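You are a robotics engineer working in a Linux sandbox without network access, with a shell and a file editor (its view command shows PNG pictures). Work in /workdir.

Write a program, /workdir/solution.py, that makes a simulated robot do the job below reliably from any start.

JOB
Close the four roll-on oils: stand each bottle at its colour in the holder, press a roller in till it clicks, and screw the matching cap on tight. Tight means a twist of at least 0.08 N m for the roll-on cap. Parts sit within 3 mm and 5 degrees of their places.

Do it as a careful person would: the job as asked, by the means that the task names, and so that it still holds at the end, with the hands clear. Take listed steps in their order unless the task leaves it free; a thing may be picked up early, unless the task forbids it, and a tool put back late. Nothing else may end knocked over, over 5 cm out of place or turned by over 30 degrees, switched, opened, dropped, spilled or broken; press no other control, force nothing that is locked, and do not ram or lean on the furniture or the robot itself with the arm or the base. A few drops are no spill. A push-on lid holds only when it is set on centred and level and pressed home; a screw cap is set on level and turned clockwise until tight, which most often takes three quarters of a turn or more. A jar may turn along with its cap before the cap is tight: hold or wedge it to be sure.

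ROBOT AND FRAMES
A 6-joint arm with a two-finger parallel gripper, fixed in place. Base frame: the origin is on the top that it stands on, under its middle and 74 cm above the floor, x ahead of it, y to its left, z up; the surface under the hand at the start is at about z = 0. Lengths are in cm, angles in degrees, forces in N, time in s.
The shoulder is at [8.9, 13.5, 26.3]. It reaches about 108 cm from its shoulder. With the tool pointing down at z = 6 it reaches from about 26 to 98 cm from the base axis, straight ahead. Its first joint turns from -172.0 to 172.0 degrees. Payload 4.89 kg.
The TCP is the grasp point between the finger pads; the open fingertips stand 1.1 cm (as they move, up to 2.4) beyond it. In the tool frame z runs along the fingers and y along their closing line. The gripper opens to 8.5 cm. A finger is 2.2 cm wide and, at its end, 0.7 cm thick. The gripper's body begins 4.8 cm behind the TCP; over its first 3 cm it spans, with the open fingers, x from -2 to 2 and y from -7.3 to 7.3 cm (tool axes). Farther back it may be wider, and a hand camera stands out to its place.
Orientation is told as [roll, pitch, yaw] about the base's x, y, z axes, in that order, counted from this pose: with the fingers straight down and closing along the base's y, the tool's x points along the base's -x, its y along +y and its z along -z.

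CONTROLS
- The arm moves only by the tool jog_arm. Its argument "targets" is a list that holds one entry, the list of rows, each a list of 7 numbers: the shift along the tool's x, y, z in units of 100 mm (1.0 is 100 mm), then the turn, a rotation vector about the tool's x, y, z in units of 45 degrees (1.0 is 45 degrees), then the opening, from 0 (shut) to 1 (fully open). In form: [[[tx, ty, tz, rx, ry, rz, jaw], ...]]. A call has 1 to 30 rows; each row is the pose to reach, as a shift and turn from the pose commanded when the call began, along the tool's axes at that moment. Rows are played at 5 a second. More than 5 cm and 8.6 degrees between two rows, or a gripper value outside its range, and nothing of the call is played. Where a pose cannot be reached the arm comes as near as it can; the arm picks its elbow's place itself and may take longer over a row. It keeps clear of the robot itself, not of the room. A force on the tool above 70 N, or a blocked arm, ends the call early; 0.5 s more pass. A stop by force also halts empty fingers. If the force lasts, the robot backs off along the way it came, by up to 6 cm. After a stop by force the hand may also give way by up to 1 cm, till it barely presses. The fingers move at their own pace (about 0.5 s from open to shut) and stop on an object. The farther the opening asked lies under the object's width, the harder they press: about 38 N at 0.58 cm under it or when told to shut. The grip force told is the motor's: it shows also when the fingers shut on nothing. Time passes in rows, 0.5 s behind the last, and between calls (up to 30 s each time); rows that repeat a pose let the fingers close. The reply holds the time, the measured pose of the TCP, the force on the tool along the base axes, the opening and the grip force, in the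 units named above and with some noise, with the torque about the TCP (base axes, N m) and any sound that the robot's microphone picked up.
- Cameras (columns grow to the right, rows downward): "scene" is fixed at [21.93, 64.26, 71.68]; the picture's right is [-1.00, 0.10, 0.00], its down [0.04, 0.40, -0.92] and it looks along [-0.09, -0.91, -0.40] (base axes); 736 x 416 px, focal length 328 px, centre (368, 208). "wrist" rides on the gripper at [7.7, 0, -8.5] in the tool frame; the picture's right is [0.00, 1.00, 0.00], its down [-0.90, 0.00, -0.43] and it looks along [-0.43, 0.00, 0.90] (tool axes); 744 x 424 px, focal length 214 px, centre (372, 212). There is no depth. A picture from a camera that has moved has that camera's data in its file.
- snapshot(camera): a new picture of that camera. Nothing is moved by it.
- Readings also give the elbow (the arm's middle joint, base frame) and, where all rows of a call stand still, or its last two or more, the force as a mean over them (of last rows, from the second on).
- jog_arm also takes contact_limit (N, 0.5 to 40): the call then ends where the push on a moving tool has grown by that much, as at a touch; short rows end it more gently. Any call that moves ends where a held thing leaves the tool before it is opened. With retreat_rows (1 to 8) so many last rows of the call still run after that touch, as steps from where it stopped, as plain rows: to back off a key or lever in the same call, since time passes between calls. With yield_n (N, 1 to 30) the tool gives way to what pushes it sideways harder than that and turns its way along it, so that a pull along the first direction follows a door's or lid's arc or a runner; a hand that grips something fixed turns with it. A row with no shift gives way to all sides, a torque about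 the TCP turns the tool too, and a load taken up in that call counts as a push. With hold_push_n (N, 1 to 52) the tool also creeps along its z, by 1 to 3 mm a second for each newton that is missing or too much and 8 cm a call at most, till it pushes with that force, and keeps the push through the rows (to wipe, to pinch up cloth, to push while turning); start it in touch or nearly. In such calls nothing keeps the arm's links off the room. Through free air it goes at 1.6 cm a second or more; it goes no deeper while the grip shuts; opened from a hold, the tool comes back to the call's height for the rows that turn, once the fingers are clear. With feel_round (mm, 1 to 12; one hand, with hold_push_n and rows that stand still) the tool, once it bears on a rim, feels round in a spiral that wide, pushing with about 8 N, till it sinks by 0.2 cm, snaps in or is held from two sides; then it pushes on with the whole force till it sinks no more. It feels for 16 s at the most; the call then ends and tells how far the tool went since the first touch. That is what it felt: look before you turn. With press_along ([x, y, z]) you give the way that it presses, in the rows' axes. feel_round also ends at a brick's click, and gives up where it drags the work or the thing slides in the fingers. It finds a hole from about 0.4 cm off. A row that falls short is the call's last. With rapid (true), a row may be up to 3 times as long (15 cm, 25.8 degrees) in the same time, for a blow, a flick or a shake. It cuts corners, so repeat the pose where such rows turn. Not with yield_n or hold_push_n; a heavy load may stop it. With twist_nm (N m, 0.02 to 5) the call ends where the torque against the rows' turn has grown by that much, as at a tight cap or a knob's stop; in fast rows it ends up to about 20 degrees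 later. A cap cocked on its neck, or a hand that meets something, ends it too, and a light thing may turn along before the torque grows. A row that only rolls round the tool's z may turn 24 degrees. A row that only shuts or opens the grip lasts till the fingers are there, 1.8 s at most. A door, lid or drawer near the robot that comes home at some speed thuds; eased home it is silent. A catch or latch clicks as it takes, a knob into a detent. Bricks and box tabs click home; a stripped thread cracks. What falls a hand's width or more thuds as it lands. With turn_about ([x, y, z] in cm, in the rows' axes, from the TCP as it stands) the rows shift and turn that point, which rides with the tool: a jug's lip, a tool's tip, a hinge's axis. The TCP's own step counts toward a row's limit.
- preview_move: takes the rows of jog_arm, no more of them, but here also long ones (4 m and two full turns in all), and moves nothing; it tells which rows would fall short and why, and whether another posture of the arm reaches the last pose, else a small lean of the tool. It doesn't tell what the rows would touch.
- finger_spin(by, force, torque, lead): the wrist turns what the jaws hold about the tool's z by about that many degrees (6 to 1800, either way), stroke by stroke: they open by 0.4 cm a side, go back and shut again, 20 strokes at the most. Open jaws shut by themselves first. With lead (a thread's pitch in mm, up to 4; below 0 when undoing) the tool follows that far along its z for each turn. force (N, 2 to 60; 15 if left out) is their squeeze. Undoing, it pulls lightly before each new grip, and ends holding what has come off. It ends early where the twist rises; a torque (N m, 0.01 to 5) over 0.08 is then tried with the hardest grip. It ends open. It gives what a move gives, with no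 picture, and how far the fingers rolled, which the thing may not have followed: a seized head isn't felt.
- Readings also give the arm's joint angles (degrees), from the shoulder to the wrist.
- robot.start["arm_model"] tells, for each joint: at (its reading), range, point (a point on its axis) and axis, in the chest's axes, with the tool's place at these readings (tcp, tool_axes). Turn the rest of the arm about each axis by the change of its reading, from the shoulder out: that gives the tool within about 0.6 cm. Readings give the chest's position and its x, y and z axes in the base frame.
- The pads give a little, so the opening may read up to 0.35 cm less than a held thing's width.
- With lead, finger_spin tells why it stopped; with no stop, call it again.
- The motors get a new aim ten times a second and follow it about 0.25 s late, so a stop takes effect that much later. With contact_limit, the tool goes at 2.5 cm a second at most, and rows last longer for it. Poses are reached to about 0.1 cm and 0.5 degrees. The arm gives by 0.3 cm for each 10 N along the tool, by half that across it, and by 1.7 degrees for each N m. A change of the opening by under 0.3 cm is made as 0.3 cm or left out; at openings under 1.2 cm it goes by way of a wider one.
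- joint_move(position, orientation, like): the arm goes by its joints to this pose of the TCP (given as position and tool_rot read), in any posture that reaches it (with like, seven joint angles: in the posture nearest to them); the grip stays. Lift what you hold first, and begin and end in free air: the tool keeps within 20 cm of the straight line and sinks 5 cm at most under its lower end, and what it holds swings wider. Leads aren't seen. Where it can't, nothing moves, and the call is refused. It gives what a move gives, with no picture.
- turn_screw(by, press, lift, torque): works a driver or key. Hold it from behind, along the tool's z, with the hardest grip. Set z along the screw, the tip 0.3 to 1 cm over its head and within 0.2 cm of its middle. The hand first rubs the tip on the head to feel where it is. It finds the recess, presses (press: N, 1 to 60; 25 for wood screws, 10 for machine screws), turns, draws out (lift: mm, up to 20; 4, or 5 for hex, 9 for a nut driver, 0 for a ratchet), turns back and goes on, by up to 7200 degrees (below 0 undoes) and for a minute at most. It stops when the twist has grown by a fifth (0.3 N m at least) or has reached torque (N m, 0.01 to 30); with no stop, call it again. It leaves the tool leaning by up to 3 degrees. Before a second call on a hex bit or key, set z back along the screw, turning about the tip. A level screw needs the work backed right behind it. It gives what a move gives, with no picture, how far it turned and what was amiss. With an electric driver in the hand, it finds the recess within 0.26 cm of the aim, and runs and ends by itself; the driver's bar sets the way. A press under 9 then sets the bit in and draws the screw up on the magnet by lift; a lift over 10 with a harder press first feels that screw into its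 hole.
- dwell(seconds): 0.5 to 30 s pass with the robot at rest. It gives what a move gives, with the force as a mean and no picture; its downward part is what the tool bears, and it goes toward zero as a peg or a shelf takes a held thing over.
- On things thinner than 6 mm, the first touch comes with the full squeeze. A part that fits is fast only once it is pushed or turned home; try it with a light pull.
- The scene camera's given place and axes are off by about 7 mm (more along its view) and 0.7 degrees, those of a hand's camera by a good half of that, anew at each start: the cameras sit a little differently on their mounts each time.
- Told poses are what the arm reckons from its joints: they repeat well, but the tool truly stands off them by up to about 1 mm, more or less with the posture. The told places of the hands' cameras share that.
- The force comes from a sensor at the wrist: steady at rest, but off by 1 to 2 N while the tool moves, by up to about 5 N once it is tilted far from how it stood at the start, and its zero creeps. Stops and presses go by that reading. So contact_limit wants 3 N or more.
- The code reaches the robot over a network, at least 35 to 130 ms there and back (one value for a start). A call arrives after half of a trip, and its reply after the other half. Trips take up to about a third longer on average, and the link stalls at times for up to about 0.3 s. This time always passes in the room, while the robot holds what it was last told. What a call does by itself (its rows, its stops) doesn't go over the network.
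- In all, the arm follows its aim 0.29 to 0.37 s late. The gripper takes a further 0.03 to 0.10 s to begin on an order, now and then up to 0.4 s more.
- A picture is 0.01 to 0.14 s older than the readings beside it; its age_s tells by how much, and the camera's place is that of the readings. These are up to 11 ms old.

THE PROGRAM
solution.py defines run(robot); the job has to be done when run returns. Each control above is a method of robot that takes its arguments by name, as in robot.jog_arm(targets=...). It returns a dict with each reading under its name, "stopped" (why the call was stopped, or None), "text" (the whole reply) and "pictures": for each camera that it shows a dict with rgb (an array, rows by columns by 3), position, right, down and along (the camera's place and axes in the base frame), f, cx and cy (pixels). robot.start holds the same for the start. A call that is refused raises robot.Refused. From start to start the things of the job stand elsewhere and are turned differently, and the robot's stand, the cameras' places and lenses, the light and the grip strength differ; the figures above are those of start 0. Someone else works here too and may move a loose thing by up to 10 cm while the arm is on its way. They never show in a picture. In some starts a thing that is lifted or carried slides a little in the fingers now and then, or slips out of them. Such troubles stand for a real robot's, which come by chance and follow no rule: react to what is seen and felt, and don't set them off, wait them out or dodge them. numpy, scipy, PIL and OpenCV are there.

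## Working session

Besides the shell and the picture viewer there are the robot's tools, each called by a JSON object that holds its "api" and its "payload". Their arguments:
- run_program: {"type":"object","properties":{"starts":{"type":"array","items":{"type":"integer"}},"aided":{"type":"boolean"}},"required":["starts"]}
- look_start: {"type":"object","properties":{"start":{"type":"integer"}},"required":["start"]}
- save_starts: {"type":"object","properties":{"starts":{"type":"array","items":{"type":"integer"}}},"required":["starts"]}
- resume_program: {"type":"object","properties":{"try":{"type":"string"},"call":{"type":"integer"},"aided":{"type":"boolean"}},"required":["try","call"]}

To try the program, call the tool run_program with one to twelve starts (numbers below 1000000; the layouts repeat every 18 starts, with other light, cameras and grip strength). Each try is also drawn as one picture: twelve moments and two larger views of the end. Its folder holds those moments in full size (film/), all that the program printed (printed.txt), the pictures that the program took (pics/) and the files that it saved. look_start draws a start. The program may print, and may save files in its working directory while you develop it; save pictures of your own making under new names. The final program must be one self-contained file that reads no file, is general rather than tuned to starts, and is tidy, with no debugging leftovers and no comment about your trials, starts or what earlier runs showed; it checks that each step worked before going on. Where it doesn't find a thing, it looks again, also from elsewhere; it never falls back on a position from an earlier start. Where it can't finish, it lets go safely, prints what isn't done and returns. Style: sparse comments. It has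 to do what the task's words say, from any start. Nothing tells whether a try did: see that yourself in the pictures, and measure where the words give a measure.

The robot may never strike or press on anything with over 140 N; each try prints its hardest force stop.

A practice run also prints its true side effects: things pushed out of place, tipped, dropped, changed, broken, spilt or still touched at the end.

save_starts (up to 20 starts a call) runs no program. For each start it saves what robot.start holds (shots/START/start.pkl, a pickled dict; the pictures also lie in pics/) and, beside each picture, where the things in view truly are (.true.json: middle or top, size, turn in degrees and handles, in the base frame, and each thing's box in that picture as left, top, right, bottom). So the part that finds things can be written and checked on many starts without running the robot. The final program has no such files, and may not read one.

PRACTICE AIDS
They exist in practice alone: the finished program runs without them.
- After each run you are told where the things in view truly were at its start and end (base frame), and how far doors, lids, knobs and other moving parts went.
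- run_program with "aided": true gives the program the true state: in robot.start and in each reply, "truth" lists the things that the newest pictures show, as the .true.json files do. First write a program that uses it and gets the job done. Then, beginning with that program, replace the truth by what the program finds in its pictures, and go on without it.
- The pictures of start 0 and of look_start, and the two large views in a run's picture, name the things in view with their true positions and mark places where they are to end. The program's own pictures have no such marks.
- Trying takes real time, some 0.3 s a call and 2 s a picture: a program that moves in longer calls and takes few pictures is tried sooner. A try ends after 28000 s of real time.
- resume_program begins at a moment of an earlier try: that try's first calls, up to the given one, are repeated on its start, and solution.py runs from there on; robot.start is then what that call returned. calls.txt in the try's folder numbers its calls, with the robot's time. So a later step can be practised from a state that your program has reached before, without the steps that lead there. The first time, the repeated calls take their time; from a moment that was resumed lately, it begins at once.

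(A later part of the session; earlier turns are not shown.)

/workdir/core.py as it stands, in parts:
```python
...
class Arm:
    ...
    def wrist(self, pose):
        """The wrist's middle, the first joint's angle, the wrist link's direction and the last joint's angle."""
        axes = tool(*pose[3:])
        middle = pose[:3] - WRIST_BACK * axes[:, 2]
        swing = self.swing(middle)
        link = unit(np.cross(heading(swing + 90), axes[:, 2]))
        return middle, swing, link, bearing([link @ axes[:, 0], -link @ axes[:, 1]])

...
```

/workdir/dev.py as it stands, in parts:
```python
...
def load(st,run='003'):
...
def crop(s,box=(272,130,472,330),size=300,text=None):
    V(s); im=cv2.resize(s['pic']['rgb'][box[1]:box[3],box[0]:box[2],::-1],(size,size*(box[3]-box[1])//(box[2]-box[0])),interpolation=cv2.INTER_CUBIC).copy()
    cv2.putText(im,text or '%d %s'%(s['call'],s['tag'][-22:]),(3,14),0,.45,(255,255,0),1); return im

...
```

{"api": "run_program", "payload": {"starts": [200,201,202,203,204,205,206,207,208,209,210,211], "aided": false}}

```text
start 200: the program ran to its end; ended at 1121 s after 551 calls; force stops 0; side effects: none; picture: runs/025_start200/film.png
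truly, at the start (base frame, cm): roll-on bottle middle [75.3, -23.3, 3.5], turned 169.0 degrees; roll-on bottle middle [64.5, -35.1, 3.5], turned -87.0 degrees; roll-on bottle middle [57.9, -12.6, 3.5], turned 103.0 degrees; roll-on bottle middle [82.5, -35.4, 3.5], turned 60.0 degrees; roller fitment middle [55.5, -34.5, 0.7], turned 97.0 degrees; roll-on cap middle [27.4, -21.8, 1.2], turned 70.0 degrees; roller fitment middle [17.5, -35.0, 0.7], turned -25.0 degrees; roll-on cap middle [66.8, -25.9, 1.7], turned 154.0 degrees; roller fitment middle [45.4, -34.9, 0.7], turned -163.0 degrees; roll-on cap middle [41.5, -16.8, 1.2], turned -128.0 degrees; roller fitment middle [35.8, -19.3, 0.7], turned -20.0 degrees; roll-on cap middle [53.5, -20.2, 1.2], turned -151.0 degrees
truly, at the end (base frame, cm): roll-on bottle middle [59.3, -29.0, 4.1], turned 91.0 degrees; roll-on bottle middle [53.1, -29.0, 4.1], turned -90.0 degrees; roll-on bottle middle [46.9, -29.0, 4.1], turned 1.0 degrees; roll-on bottle middle [40.7, -29.0, 4.1], turned 1.0 degrees; roll-on cap middle [59.3, -29.0, 7.9], turned 96.0 degrees; roll-on cap middle [53.1, -29.0, 7.9], turned -110.0 degrees; roll-on cap middle [46.9, -29.0, 7.9], turned -73.0 degrees; roll-on cap middle [40.7, -29.0, 7.9], turned -83.0 degrees; roll-on leaflet middle [47.3, -55.8, 13.3], turned 178.0 degrees; roller block middle [25.5, -32.0, 0.9], turned 180.0 degrees
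All four oils are closed.

start 201: the program ran to its end; ended at 1086 s after 554 calls; force stops 0; side effects: none; picture: runs/025_start201/film.png
truly, at the start (base frame, cm): roll-on bottle middle [82.8, -43.0, 3.5], turned 96.0 degrees; roll-on bottle middle [72.7, -47.2, 3.5], turned -31.0 degrees; roll-on bottle middle [72.2, -28.3, 3.5], turned -123.0 degrees; roll-on bottle middle [74.4, -34.8, 3.5], turned 169.0 degrees; roller fitment middle [36.1, -8.9, 0.7], turned -10.0 degrees; roll-on cap middle [38.0, -21.4, 1.2], turned 140.0 degrees; roller fitment middle [32.2, -38.7, 0.8], turned -147.0 degrees; roll-on cap middle [58.8, -19.9, 1.2], turned -39.0 degrees; roller fitment middle [18.2, -32.5, 0.7], turned 54.0 degrees; roll-on cap middle [47.0, -14.5, 1.2], turned 129.0 degrees; roller fitment middle [28.7, -16.5, 0.7], turned -169.0 degrees; roll-on cap middle [59.6, -13.4, 1.2], turned 78.0 degrees; roller block middle [25.5, -32.0, 0.9], turned 180.0 degrees; roll-on leaflet middle [45.5, -56.0, 13.3], turned 180.0 degrees
truly, at the end (base frame, cm): roll-on bottle middle [59.3, -29.0, 4.1], turned 0.0 degrees; roll-on bottle middle [53.1, -29.0, 4.1], turned -90.0 degrees; roll-on bottle middle [46.9, -29.0, 4.1], turned -179.0 degrees; roll-on bottle middle [40.7, -29.0, 4.1], turned 92.0 degrees; roll-on cap middle [59.3, -29.0, 7.9], turned -104.0 degrees; roll-on cap middle [53.1, -29.0, 7.9], turned -25.0 degrees; roll-on cap middle [46.9, -29.0, 7.9], turned -101.0 degrees; roll-on cap middle [40.7, -29.0, 7.9], turned -79.0 degrees; roll-on leaflet middle [45.5, -56.0, 13.3], turned 180.0 degrees; roller block middle [25.5, -32.0, 0.9], turned 180.0 degrees
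All four oils are closed.

start 202: the program ran to its end; ended at 1125 s after 575 calls; force stops 0; side effects: none; picture: runs/025_start202/film.png
truly, at the start (base frame, cm): roll-on bottle middle [66.3, -28.6, 3.5], turned 70.0 degrees; roll-on bottle middle [75.0, -32.1, 3.5], turned 2.0 degrees; roll-on bottle middle [71.9, -18.5, 3.5], turned 10.0 degrees; roll-on bottle middle [75.6, -27.4, 3.5], turned 73.0 degrees; roller fitment middle [24.3, -14.7, 0.7], turned -60.0 degrees; roll-on cap middle [45.9, -20.1, 1.2], turned 16.0 degrees; roller fitment middle [14.2, -31.0, 0.7], turned 71.0 degrees; roll-on cap middle [61.3, -9.2, 1.2], turned 67.0 degrees; roller fitment middle [34.1, -23.5, 0.7], turned 23.0 degrees; roll-on cap middle [46.1, -12.0, 1.2], turned 21.0 degrees; roller fitment middle [20.1, -39.0, 0.7], turned 91.0 degrees; roll-on cap middle [58.2, -15.8, 1.2], turned -159.0 degrees; roll-on leaflet middle [51.0, -51.3, 13.3], turned -178.0 degrees; roller block middle [21.4, -25.5, 0.9], turned 169.0 degrees
truly, at the end (base frame, cm): roll-on bottle middle [54.3, -29.0, 4.1], turned 0.0 degrees; roll-on bottle middle [48.1, -29.0, 4.1], turned 2.0 degrees; roll-on bottle middle [41.9, -29.0, 4.1], turned -88.0 degrees; roll-on bottle middle [35.7, -29.0, 4.1], turned 0.0 degrees; roll-on cap middle [54.3, -29.0, 7.9], turned -77.0 degrees; roll-on cap middle [48.1, -29.0, 7.9], turned -72.0 degrees; roll-on cap middle [41.9, -29.0, 7.9], turned 55.0 degrees; roll-on cap middle [35.7, -29.0, 7.9], turned -76.0 degrees; roll-on leaflet middle [51.0, -51.3, 13.3], turned -178.0 degrees; roller block middle [21.4, -25.5, 0.9], turned 169.0 degrees
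All four oils are closed.

start 203: the program ran to its end; ended at 1008 s after 512 calls; force stops 0; side effects: none; picture: runs/025_start203/film.png
truly, at the start (base frame, cm): roll-on bottle middle [78.8, -3.5, 3.5], turned 89.0 degrees; roll-on bottle middle [76.8, -17.7, 3.5], turned -177.0 degrees; roll-on bottle middle [70.2, -31.2, 3.5], turned 55.0 degrees; roll-on bottle middle [77.7, -26.1, 3.5], turned -155.0 degrees; roller fitment middle [59.7, -32.1, 0.7], turned -177.0 degrees; roll-on cap middle [48.8, -1.3, 1.2], turned -142.0 degrees; roller fitment middle [37.7, -22.6, 0.7], turned -10.0 degrees; roll-on cap middle [76.0, -11.0, 1.2], turned -143.0 degrees; roller fitment middle [60.9, -18.3, 0.7], turned 121.0 degrees; roll-on cap middle [63.2, -11.5, 1.2], turned -89.0 degrees; roller fitment middle [47.2, -32.1, 0.7], turned 45.0 degrees; roll-on cap middle [50.1, -13.0, 1.2], turned -32.0 degrees; roll-on leaflet middle [45.5, -47.6, 13.3], turned 175.0 degrees; roller block middle [30.5, -27.0, 0.9], turned 180.0 degrees
truly, at the end (base frame, cm): roll-on bottle middle [64.3, -24.0, 4.1], turned 1.0 degrees; roll-on bottle middle [58.1, -24.0, 4.1], turned 91.0 degrees; roll-on bottle middle [51.9, -24.0, 4.1], turned 2.0 degrees; roll-on bottle middle [45.7, -24.0, 4.1], turned -178.0 degrees; roll-on cap middle [64.3, -24.0, 7.9], turned -28.0 degrees; roll-on cap middle [58.1, -24.0, 7.9], turned -103.0 degrees; roll-on cap middle [51.9, -24.0, 7.9], turned -70.0 degrees; roll-on cap middle [45.7, -24.0, 7.9], turned -39.0 degrees; roll-on leaflet middle [45.5, -47.6, 13.3], turned 175.0 degrees; roller block middle [30.5, -27.0, 0.9], turned 180.0 degrees
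All four oils are closed.

start 204: the program ran to its end; ended at 1047 s after 546 calls; force stops 0; side effects: none; picture: runs/025_start204/film.png
truly, at the start (base frame, cm): roll-on bottle middle [74.7, -27.8, 3.5], turned -22.0 degrees; roll-on bottle middle [64.1, -31.5, 3.5], turned -21.0 degrees; roll-on bottle middle [73.1, -20.7, 3.5], turned -123.0 degrees; roll-on bottle middle [88.7, -29.6, 3.5], turned 156.0 degrees; roller fitment middle [63.5, -7.8, 0.7], turned 72.0 degrees; roll-on cap middle [36.3, -11.1, 1.2], turned -141.0 degrees; roller fitment middle [43.9, -7.0, 0.7], turned 21.0 degrees; roll-on cap middle [65.4, -15.2, 1.2], turned -154.0 degrees; roller fitment middle [44.1, -32.1, 0.7], turned -113.0 degrees; roll-on cap middle [40.2, -16.4, 1.2], turned 13.0 degrees; roller fitment middle [40.8, -35.8, 0.7], turned 2.0 degrees; roll-on cap middle [50.9, -11.6, 1.2], turned 36.0 degrees; roller block middle [30.5, -27.0, 0.9], turned 180.0 degrees
truly, at the end (base frame, cm): roll-on bottle middle [64.3, -24.0, 4.1], turned -88.0 degrees; roll-on bottle middle [58.1, -24.0, 4.1], turned -88.0 degrees; roll-on bottle middle [51.9, -24.0, 4.1], turned -179.0 degrees; roll-on bottle middle [45.7, -24.0, 4.1], turned 92.0 degrees; roll-on cap middle [64.3, -24.0, 7.9], turned -72.0 degrees; roll-on cap middle [58.1, -24.0, 7.9], turned -70.0 degrees; roll-on cap middle [51.9, -24.0, 7.9], turned -51.0 degrees; roll-on cap middle [45.7, -24.0, 7.9], turned -74.0 degrees; roll-on leaflet middle [52.3, -50.9, 13.3], turned 178.0 degrees; roller block middle [30.5, -27.0, 0.9], turned 180.0 degrees
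Trying again: the fingers shut to 0.0 cm instead of on the roller.
All four oils are closed.

start 205: the program ran to its end; ended at 1027 s after 533 calls; force stops 0; side effects: none; picture: runs/025_start205/film.png
truly, at the start (base frame, cm): roll-on bottle middle [76.2, -15.1, 3.5], turned -159.0 degrees; roll-on bottle middle [60.7, -36.5, 3.5], turned 74.0 degrees; roll-on bottle middle [69.6, -34.8, 3.5], turned 173.0 degrees; roll-on bottle middle [84.6, -18.9, 3.5], turned -41.0 degrees; roller fitment middle [35.9, -37.4, 0.7], turned -31.0 degrees; roll-on cap middle [41.0, -11.6, 1.2], turned -37.0 degrees; roller fitment middle [15.9, -28.0, 0.7], turned 163.0 degrees; roll-on cap middle [58.5, -21.0, 1.2], turned 32.0 degrees; roller fitment middle [43.0, -36.5, 0.7], turned -115.0 degrees; roll-on cap middle [50.5, -20.8, 1.2], turned -174.0 degrees; roller fitment middle [21.2, -20.2, 0.7], turned -77.0 degrees; roll-on cap middle [56.3, -12.0, 1.2], turned -13.0 degrees; roller block middle [25.5, -32.0, 0.9], turned 180.0 degrees; roll-on leaflet middle [48.6, -53.3, 13.3], turned 174.0 degrees
truly, at the end (base frame, cm): roll-on bottle middle [59.3, -29.0, 4.1], turned 92.0 degrees; roll-on bottle middle [53.1, -29.0, 4.1], turned 0.0 degrees; roll-on bottle middle [46.9, -29.0, 4.1], turned 91.0 degrees; roll-on bottle middle [40.7, -29.0, 4.1], turned -90.0 degrees; roll-on cap middle [59.3, -29.0, 7.9], turned -86.0 degrees; roll-on cap middle [53.1, -29.0, 7.9], turned -104.0 degrees; roll-on cap middle [46.9, -29.0, 7.9], turned -72.0 degrees; roll-on cap middle [40.7, -29.0, 7.9], turned -102.0 degrees; roll-on leaflet middle [48.6, -53.3, 13.3], turned 174.0 degrees; roller block middle [25.5, -32.0, 0.9], turned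 180.0 degrees
All four oils are closed.

start 206: the program ran to its end; ended at 1030 s after 515 calls; force stops 0; side effects: none; picture: runs/025_start206/film.png
truly, at the start (base frame, cm): roll-on bottle middle [87.9, -35.7, 3.5], turned -88.0 degrees; roll-on bottle middle [69.2, -34.7, 3.5], turned 129.0 degrees; roll-on bottle middle [64.6, -25.9, 3.5], turned 39.0 degrees; roll-on bottle middle [70.8, -24.5, 3.5], turned -51.0 degrees; roller fitment middle [55.8, -35.1, 0.7], turned 6.0 degrees; roll-on cap middle [39.0, -19.9, 1.2], turned 27.0 degrees; roller fitment middle [34.3, -25.9, 0.7], turned -105.0 degrees; roll-on cap middle [47.9, -4.8, 1.2], turned 136.0 degrees; roller fitment middle [45.3, -22.5, 0.7], turned -43.0 degrees; roll-on cap middle [62.6, -11.9, 1.2], turned -147.0 degrees; roller fitment middle [26.2, -18.4, 0.7], turned 171.0 degrees; roll-on cap middle [61.1, -18.3, 1.2], turned 145.0 degrees; roller block middle [25.5, -32.0, 0.9], turned 180.0 degrees; roll-on leaflet middle [52.8, -55.4, 13.3], turned 176.0 degrees
truly, at the end (base frame, cm): roll-on bottle middle [59.3, -29.0, 4.1], turned -178.0 degrees; roll-on bottle middle [53.1, -29.0, 4.1], turned 92.0 degrees; roll-on bottle middle [46.9, -29.0, 4.1], turned -88.0 degrees; roll-on bottle middle [40.7, -29.0, 4.1], turned -89.0 degrees; roll-on cap middle [59.3, -29.0, 7.9], turned -78.0 degrees; roll-on cap middle [53.1, -29.0, 7.9], turned -125.0 degrees; roll-on cap middle [46.9, -29.0, 7.9], turned -27.0 degrees; roll-on cap middle [40.7, -29.0, 7.9], turned -72.0 degrees; roll-on leaflet middle [52.8, -55.4, 13.3], turned 176.0 degrees; roller block middle [25.5, -32.0, 0.9], turned 180.0 degrees
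All four oils are closed.

start 207: the program ran to its end; ended at 1118 s after 579 calls; force stops 0; side effects: none; picture: runs/025_start207/film.png
truly, at the start (base frame, cm): roll-on bottle middle [79.4, -14.0, 3.5], turned -142.0 degrees; roll-on bottle middle [75.8, -34.2, 3.5], turned 45.0 degrees; roll-on bottle middle [75.9, -22.2, 3.5], turned -142.0 degrees; roll-on bottle middle [88.2, -28.8, 3.5], turned 120.0 degrees; roller fitment middle [22.2, -28.7, 0.7], turned 87.0 degrees; roll-on cap middle [45.8, -9.5, 1.2], turned -68.0 degrees; roller fitment middle [39.7, -30.5, 0.7], turned -24.0 degrees; roll-on cap middle [56.9, -15.9, 1.2], turned 90.0 degrees; roller fitment middle [38.7, -11.9, 0.7], turned 128.0 degrees; roll-on cap middle [53.6, -11.2, 1.2], turned 10.0 degrees; roller fitment middle [28.1, -20.4, 0.7], turned -68.0 degrees; roll-on cap middle [46.5, -3.4, 1.2], turned -167.0 degrees
truly, at the end (base frame, cm): roll-on bottle middle [64.3, -24.0, 4.1], turned -179.0 degrees; roll-on bottle middle [58.1, -24.0, 4.1], turned 1.0 degrees; roll-on bottle middle [51.9, -24.0, 4.1], turned -179.0 degrees; roll-on bottle middle [45.7, -24.0, 4.1], turned 91.0 degrees; roll-on cap middle [64.3, -24.0, 7.9], turned -75.0 degrees; roll-on cap middle [58.1, -24.0, 7.9], turned 131.0 degrees; roll-on cap middle [51.9, -24.0, 7.9], turned 150.0 degrees; roll-on cap middle [45.7, -24.0, 7.9], turned -58.0 degrees; roll-on leaflet middle [50.3, -47.5, 13.3], turned 171.0 degrees; roller block middle [30.5, -27.0, 0.9], turned 180.0 degrees
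All four oils are closed.

start 208: the program ran to its end; ended at 1194 s after 625 calls; force stops 0; side effects: none; picture: runs/025_start208/film.png
truly, at the start (base frame, cm): roll-on bottle middle [79.8, -22.0, 3.5], turned 129.0 degrees; roll-on bottle middle [63.8, -37.7, 3.5], turned 0.0 degrees; roll-on bottle middle [73.0, -30.3, 3.5], turned 5.0 degrees; roll-on bottle middle [84.8, -26.0, 3.5], turned 146.0 degrees; roller fitment middle [41.2, -18.1, 0.7], turned -165.0 degrees; roll-on cap middle [52.0, -18.5, 1.2], turned 81.0 degrees; roller fitment middle [46.9, -11.4, 0.7], turned -168.0 degrees; roll-on cap middle [68.8, -16.5, 1.2], turned -65.0 degrees; roller fitment middle [40.2, -35.4, 0.7], turned -108.0 degrees; roll-on cap middle [35.3, -19.7, 1.2], turned 103.0 degrees; roller fitment middle [45.2, -21.4, 0.7], turned 17.0 degrees; roll-on cap middle [48.5, -4.3, 1.2], turned -98.0 degrees
truly, at the end (base frame, cm): roll-on bottle middle [59.3, -29.0, 4.1], turned 91.0 degrees; roll-on bottle middle [53.1, -29.0, 4.1], turned 1.0 degrees; roll-on bottle middle [46.9, -29.0, 4.1], turned -88.0 degrees; roll-on bottle middle [40.7, -29.0, 4.1], turned 92.0 degrees; roll-on cap middle [59.3, -29.0, 7.9], turned -104.0 degrees; roll-on cap middle [53.1, -29.0, 7.9], turned -75.0 degrees; roll-on cap middle [46.9, -29.0, 7.9], turned -49.0 degrees; roll-on cap middle [40.7, -29.0, 7.9], turned -71.0 degrees; roll-on leaflet middle [43.1, -52.5, 13.3], turned 174.0 degrees; roller block middle [25.5, -32.0, 0.9], turned 180.0 degrees
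Trying again: the roller slipped out of the fingers.
Trying again: the roller slipped out of the fingers.
All four oils are closed.

start 209: the program ran to its end; ended at 994 s after 533 calls; force stops 0; side effects: none; picture: runs/025_start209/film.png
truly, at the start (base frame, cm): roll-on bottle middle [70.4, -16.5, 3.5], turned 154.0 degrees; roll-on bottle middle [76.8, -31.6, 3.5], turned -39.0 degrees; roll-on bottle middle [66.0, -21.3, 3.5], turned 24.0 degrees; roll-on bottle middle [79.0, -24.1, 3.5], turned 80.0 degrees; roller fitment middle [57.6, -13.2, 0.7], turned -20.0 degrees; roll-on cap middle [32.3, -12.8, 1.2], turned -137.0 degrees; roller fitment middle [40.4, -32.9, 0.7], turned 176.0 degrees; roll-on cap middle [68.0, -10.2, 1.2], turned 5.0 degrees; roller fitment middle [51.2, -13.1, 0.7], turned -13.0 degrees; roll-on cap middle [40.5, -13.6, 1.2], turned -156.0 degrees; roller fitment middle [42.7, -23.0, 0.7], turned -77.0 degrees; roll-on cap middle [53.9, -6.9, 1.2], turned -76.0 degrees
truly, at the end (base frame, cm): roll-on bottle middle [64.3, -29.0, 4.1], turned 91.0 degrees; roll-on bottle middle [58.1, -29.0, 4.1], turned -89.0 degrees; roll-on bottle middle [51.9, -29.0, 4.1], turned 2.0 degrees; roll-on bottle middle [45.7, -29.0, 4.1], turned 1.0 degrees; roll-on cap middle [64.3, -29.0, 7.9], turned -97.0 degrees; roll-on cap middle [58.1, -29.0, 7.9], turned -100.0 degrees; roll-on cap middle [51.9, -29.0, 7.9], turned -100.0 degrees; roll-on cap middle [45.7, -29.0, 7.9], turned -66.0 degrees; roll-on leaflet middle [54.1, -50.6, 13.3], turned -179.0 degrees; roller block middle [30.5, -32.0, 0.9], turned 180.0 degrees
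All four oils are closed.

start 210: the program ran to its end; ended at 1112 s after 570 calls; force stops 0; side effects: none; picture: runs/025_start210/film.png
truly, at the start (base frame, cm): roll-on bottle middle [69.1, -9.5, 3.5], turned -29.0 degrees; roll-on bottle middle [77.6, -33.7, 3.5], turned 19.0 degrees; roll-on bottle middle [77.4, -19.5, 3.5], turned -173.0 degrees; roll-on bottle middle [78.0, -42.4, 3.5], turned -22.0 degrees; roller fitment middle [40.2, -12.0, 0.7], turned 95.0 degrees; roll-on cap middle [48.7, -18.6, 1.2], turned -32.0 degrees; roller fitment middle [35.3, -23.2, 0.7], turned -9.0 degrees; roll-on cap middle [71.7, -21.9, 1.2], turned -124.0 degrees; roller fitment middle [39.1, -23.1, 0.7], turned 15.0 degrees; roll-on cap middle [57.6, -20.7, 1.2], turned -114.0 degrees; roller fitment middle [56.2, -36.4, 0.7], turned 80.0 degrees; roll-on cap middle [62.1, -12.7, 1.2], turned 51.0 degrees; roller block middle [30.5, -32.0, 0.9], turned 180.0 degrees; roll-on leaflet middle [51.2, -52.0, 13.3], turned -178.0 degrees
truly, at the end (base frame, cm): roll-on bottle middle [64.3, -29.0, 4.1], turned -88.0 degrees; roll-on bottle middle [58.1, -29.0, 4.1], turned 2.0 degrees; roll-on bottle middle [51.9, -29.0, 4.1], turned 92.0 degrees; roll-on bottle middle [45.7, -29.0, 4.1], turned -89.0 degrees; roll-on cap middle [64.3, -29.0, 7.9], turned -49.0 degrees; roll-on cap middle [58.1, -29.0, 7.9], turned -43.0 degrees; roll-on cap middle [51.9, -29.0, 7.9], turned -73.0 degrees; roll-on cap middle [45.7, -29.0, 7.9], turned -43.0 degrees; roll-on leaflet middle [51.2, -52.0, 13.3], turned -178.0 degrees; roller block middle [30.5, -32.0, 0.9], turned 180.0 degrees
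Trying again: the roller slipped out of the fingers.
All four oils are closed.

start 211: the program ran to its end; ended at 1087 s after 551 calls; force stops 0; side effects: none; picture: runs/025_start211/film.png
truly, at the start (base frame, cm): roll-on bottle middle [35.0, -66.5, 3.5], turned -45.0 degrees; roll-on bottle middle [11.3, -67.4, 3.5], turned -169.0 degrees; roll-on bottle middle [23.1, -71.6, 3.5], turned 90.0 degrees; roll-on bottle middle [14.2, -79.9, 3.5], turned 15.0 degrees; roller fitment middle [34.0, -24.4, 0.7], turned -141.0 degrees; roll-on cap middle [29.3, -30.4, 1.2], turned -37.0 degrees; roller fitment middle [28.0, -36.2, 0.7], turned 176.0 degrees; roll-on cap middle [44.8, -46.0, 1.2], turned -31.0 degrees; roller fitment middle [37.6, -38.6, 0.7], turned 46.0 degrees; roll-on cap middle [35.5, -43.6, 1.2], turned -93.0 degrees; roller fitment middle [12.4, -52.4, 0.7], turned 1.0 degrees; roll-on cap middle [32.9, -49.8, 1.2], turned 123.0 degrees; roll-on leaflet middle [-5.4, -57.3, 13.3], turned 92.0 degrees; roller block middle [17.8, -25.3, 0.9], turned 90.0 degrees
truly, at the end (base frame, cm): roll-on bottle middle [21.0, -59.3, 4.1], turned -178.0 degrees; roll-on bottle middle [21.0, -53.1, 4.1], turned 91.0 degrees; roll-on bottle middle [21.0, -46.9, 4.1], turned 1.0 degrees; roll-on bottle middle [21.0, -40.7, 4.1], turned -88.0 degrees; roll-on cap middle [21.0, -59.3, 7.9], turned 173.0 degrees; roll-on cap middle [21.0, -53.1, 7.9], turned 169.0 degrees; roll-on cap middle [21.0, -46.9, 7.9], turned 171.0 degrees; roll-on cap middle [21.0, -40.7, 7.9], turned -150.0 degrees; roll-on leaflet middle [-5.4, -57.3, 13.3], turned 92.0 degrees; roller block middle [17.8, -25.3, 0.9], turned 90.0 degrees
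All four oils are closed.
```

```bash
cd /workdir && ls runs/025_start200 runs/025_start200/film; head -5 runs/025_start200/calls.txt; grep -n "finger_spin" runs/025_start200/calls.txt | head; grep -ciE "snap|click" runs/025_start200/calls.txt; ls runs/025_start200/pics | tail -3
python - <<'E'
import glob
from PIL import Image, ImageDraw
ims=[]
for s in range(200,212):
    f=sorted(glob.glob(f'runs/025_start{s}/pics/*wrist.png'))[-1]
    im=Image.open(f).convert('RGB')
    w,h=im.size
    im=im.crop((w//2-250,0,w//2+250,340))
    ImageDraw.Draw(im).text((5,5),f'{s} {f.split("/")[-1]}',fill=(255,255,0))
    ims.append(im)
W=Image.new('RGB',(500*3,340*4))
for i,im in enumerate(ims): W.paste(im,(500*(i%3),340*(i//3)))
W.save('end025.png')
E
```

```text
runs/025_start200:
calls.txt
film
film.png
pics
printed.txt
solution.py

runs/025_start200/film:
00_0s.png
01_37s.png
02_74s.png
03_111s.png
04_157s.png
05_221s.png
06_350s.png
07_485s.png
08_671s.png
09_824s.png
10_1008s.png
11_1121s.png
1 1.2 s jog_arm
2 1.4 s preview_move
3 4.0 s jog_arm
4 4.2 s snapshot
5 4.4 s preview_move
331:331 604.8 s finger_spin
386:386 742.2 s finger_spin
486:486 955.0 s finger_spin
545:545 1114.4 s finger_spin
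42
578_wrist.png
607_wrist.json
607_wrist.png
```

View /workdir/end025.png

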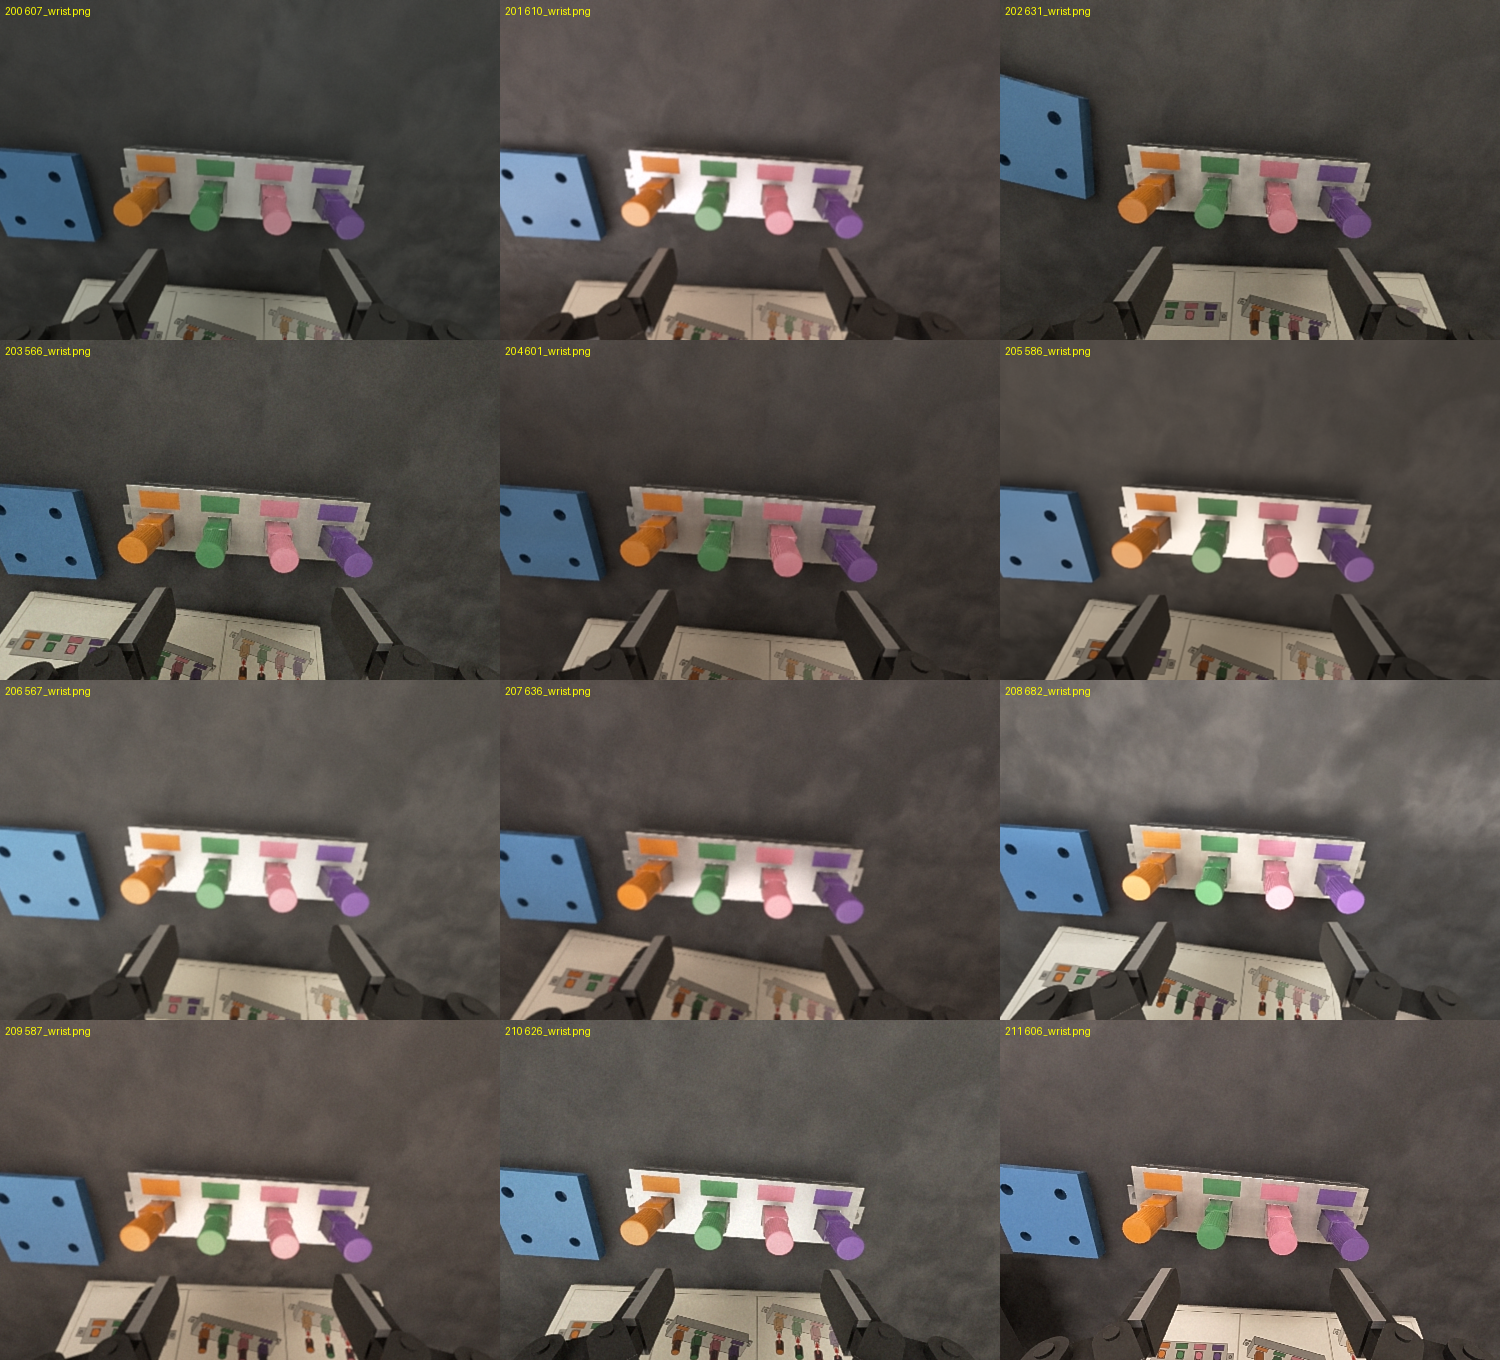

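```bash
cd /workdir && cmp solution.py runs/025_start204/solution.py && echo same; for s in $(seq 200 211); do echo -n "$s: $(grep -c finger_spin runs/025_start$s/calls.txt) spins; "; done; echo; cat runs/025_start204/printed.txt; ls runs/025_start204/pics | grep png | tr '\n' ' '
python - <<'E'
import glob, json
from PIL import Image, ImageDraw
fs=sorted(glob.glob('runs/025_start204/pics/*wrist.png'))
for f in fs:
    j=json.load(open(f[:-4]+'.json'))
    print(f.split('/')[-1], [round(x,1) for x in j.get('position',[])])
E
```

```text
same
200: 4 spins; 201: 4 spins; 202: 4 spins; 203: 4 spins; 204: 4 spins; 205: 4 spins; 206: 4 spins; 207: 4 spins; 208: 4 spins; 209: 4 spins; 210: 4 spins; 211: 4 spins; 
Trying again: the fingers shut to 0.0 cm instead of on the roller.
All four oils are closed.
000_scene.png 000_wrist.png 004_wrist.png 008_wrist.png 011_wrist.png 014_wrist.png 019_wrist.png 022_wrist.png 026_wrist.png 029_wrist.png 052_wrist.png 055_wrist.png 074_wrist.png 078_wrist.png 100_wrist.png 104_wrist.png 125_wrist.png 129_wrist.png 139_wrist.png 142_wrist.png 146_wrist.png 164_wrist.png 182_wrist.png 208_wrist.png 225_wrist.png 243_wrist.png 264_wrist.png 282_wrist.png 299_wrist.png 319_wrist.png 336_wrist.png 352_wrist.png 374_wrist.png 392_wrist.png 407_wrist.png 435_wrist.png 451_wrist.png 466_wrist.png 493_wrist.png 509_wrist.png 524_wrist.png 544_wrist.png 561_wrist.png 576_wrist.png 601_wrist.png 000_wrist.png [50.7, -4.9, 36.0]
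004_wrist.png [50.8, -20.2, 40.4]
008_wrist.png [74.2, -15.7, 30.4]
011_wrist.png [50.4, -13.2, 30.4]
014_wrist.png [29.6, -14.3, 30.6]
019_wrist.png [55.0, -25.4, 19.8]
022_wrist.png [52.0, -22.4, 20.0]
026_wrist.png [54.9, -19.4, 19.8]
029_wrist.png [66.5, -16.8, 18.9]
052_wrist.png [51.8, -16.4, 22.2]
055_wrist.png [81.6, -26.6, 19.1]
074_wrist.png [45.5, -16.3, 22.1]
078_wrist.png [67.6, -24.8, 19.0]
100_wrist.png [64.2, -16.3, 22.2]
104_wrist.png [56.9, -28.8, 19.0]
125_wrist.png [58.0, -16.4, 22.2]
129_wrist.png [37.2, -3.1, 15.2]
139_wrist.png [45.6, -16.4, 22.1]
142_wrist.png [41.3, -5.4, 24.5]
146_wrist.png [39.9, -0.3, 15.0]
164_wrist.png [60.1, -2.0, 17.2]
182_wrist.png [47.4, 0.1, 15.3]
208_wrist.png [69.2, -12.9, 15.0]
225_wrist.png [63.3, -5.2, 17.1]
243_wrist.png [50.5, -2.6, 15.3]
264_wrist.png [43.4, -28.8, 15.1]
282_wrist.png [63.3, -5.1, 17.1]
299_wrist.png [50.8, -2.9, 15.4]
319_wrist.png [38.8, -26.6, 15.0]
336_wrist.png [63.4, -5.2, 17.1]
352_wrist.png [50.8, -2.7, 15.3]
374_wrist.png [44.6, -16.1, 15.0]
392_wrist.png [58.8, -8.6, 17.6]
407_wrist.png [47.9, -4.9, 15.2]
435_wrist.png [30.3, -15.9, 15.1]
451_wrist.png [55.3, -7.2, 17.6]
466_wrist.png [44.8, -2.5, 15.1]
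493_wrist.png [58.5, -18.7, 15.1]
509_wrist.png [64.6, -9.9, 17.5]
524_wrist.png [53.7, -5.8, 15.1]
544_wrist.png [32.9, -16.1, 15.0]
561_wrist.png [55.8, -11.9, 17.5]
576_wrist.png [45.3, -7.8, 15.1]
601_wrist.png [54.7, -15.5, 25.3]
```

```bash
cd /workdir && python - <<'E'
from PIL import Image, ImageDraw
names=['129','139','142','146']
W=Image.new('RGB',(744*2,424*2))
for i,n in enumerate(names):
    im=Image.open(f'runs/025_start204/pics/{n}_wrist.png').convert('RGB')
    ImageDraw.Draw(im).text((5,5),n,fill=(255,255,0))
    W.paste(im,(744*(i%2),424*(i//2)))
W.save('miss204.png')
E
```

```text
(no output)
```

View /workdir/miss204.png

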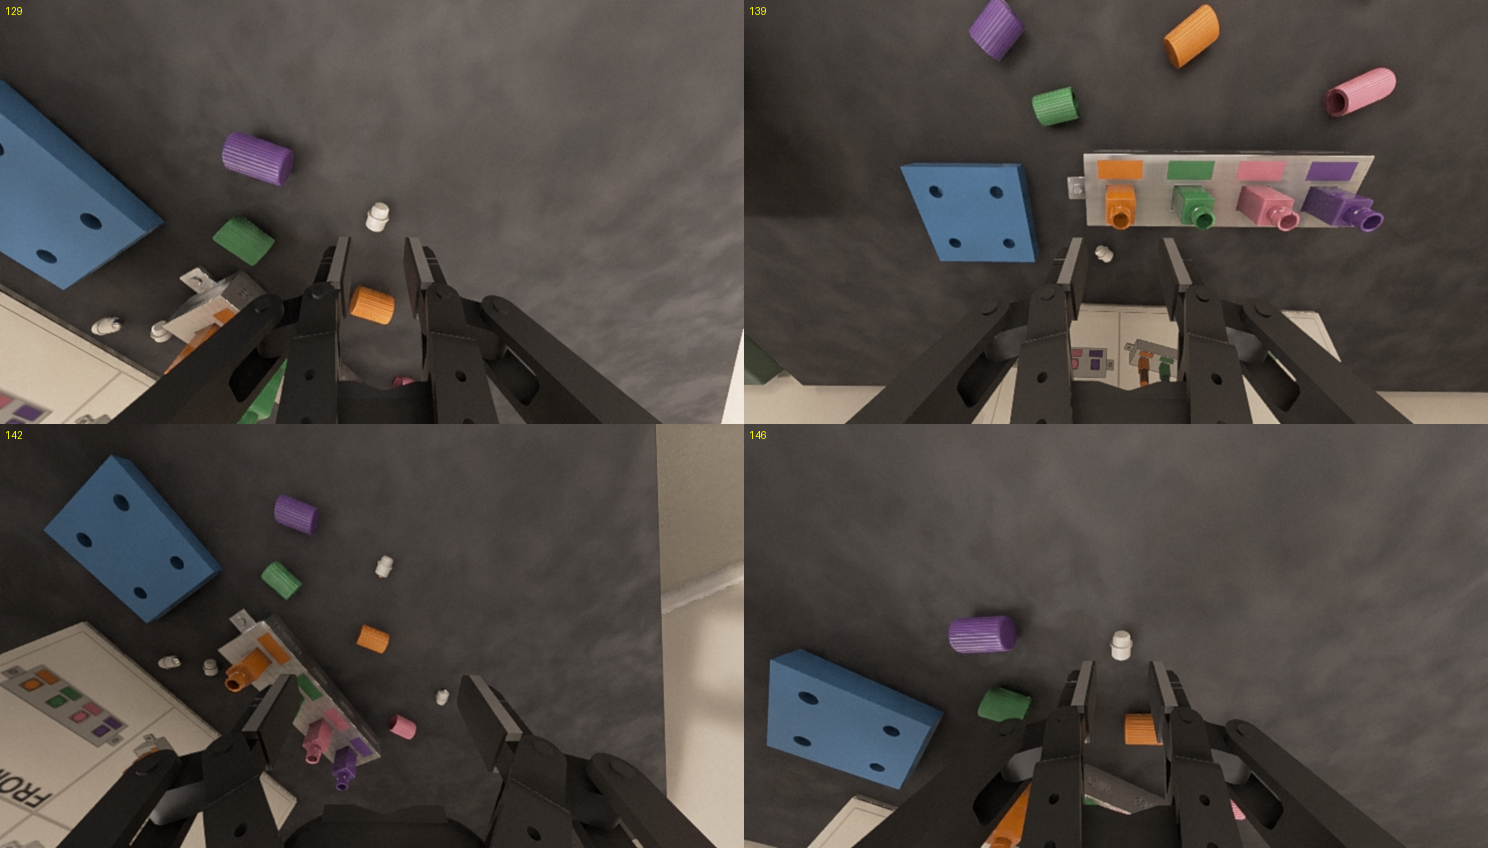

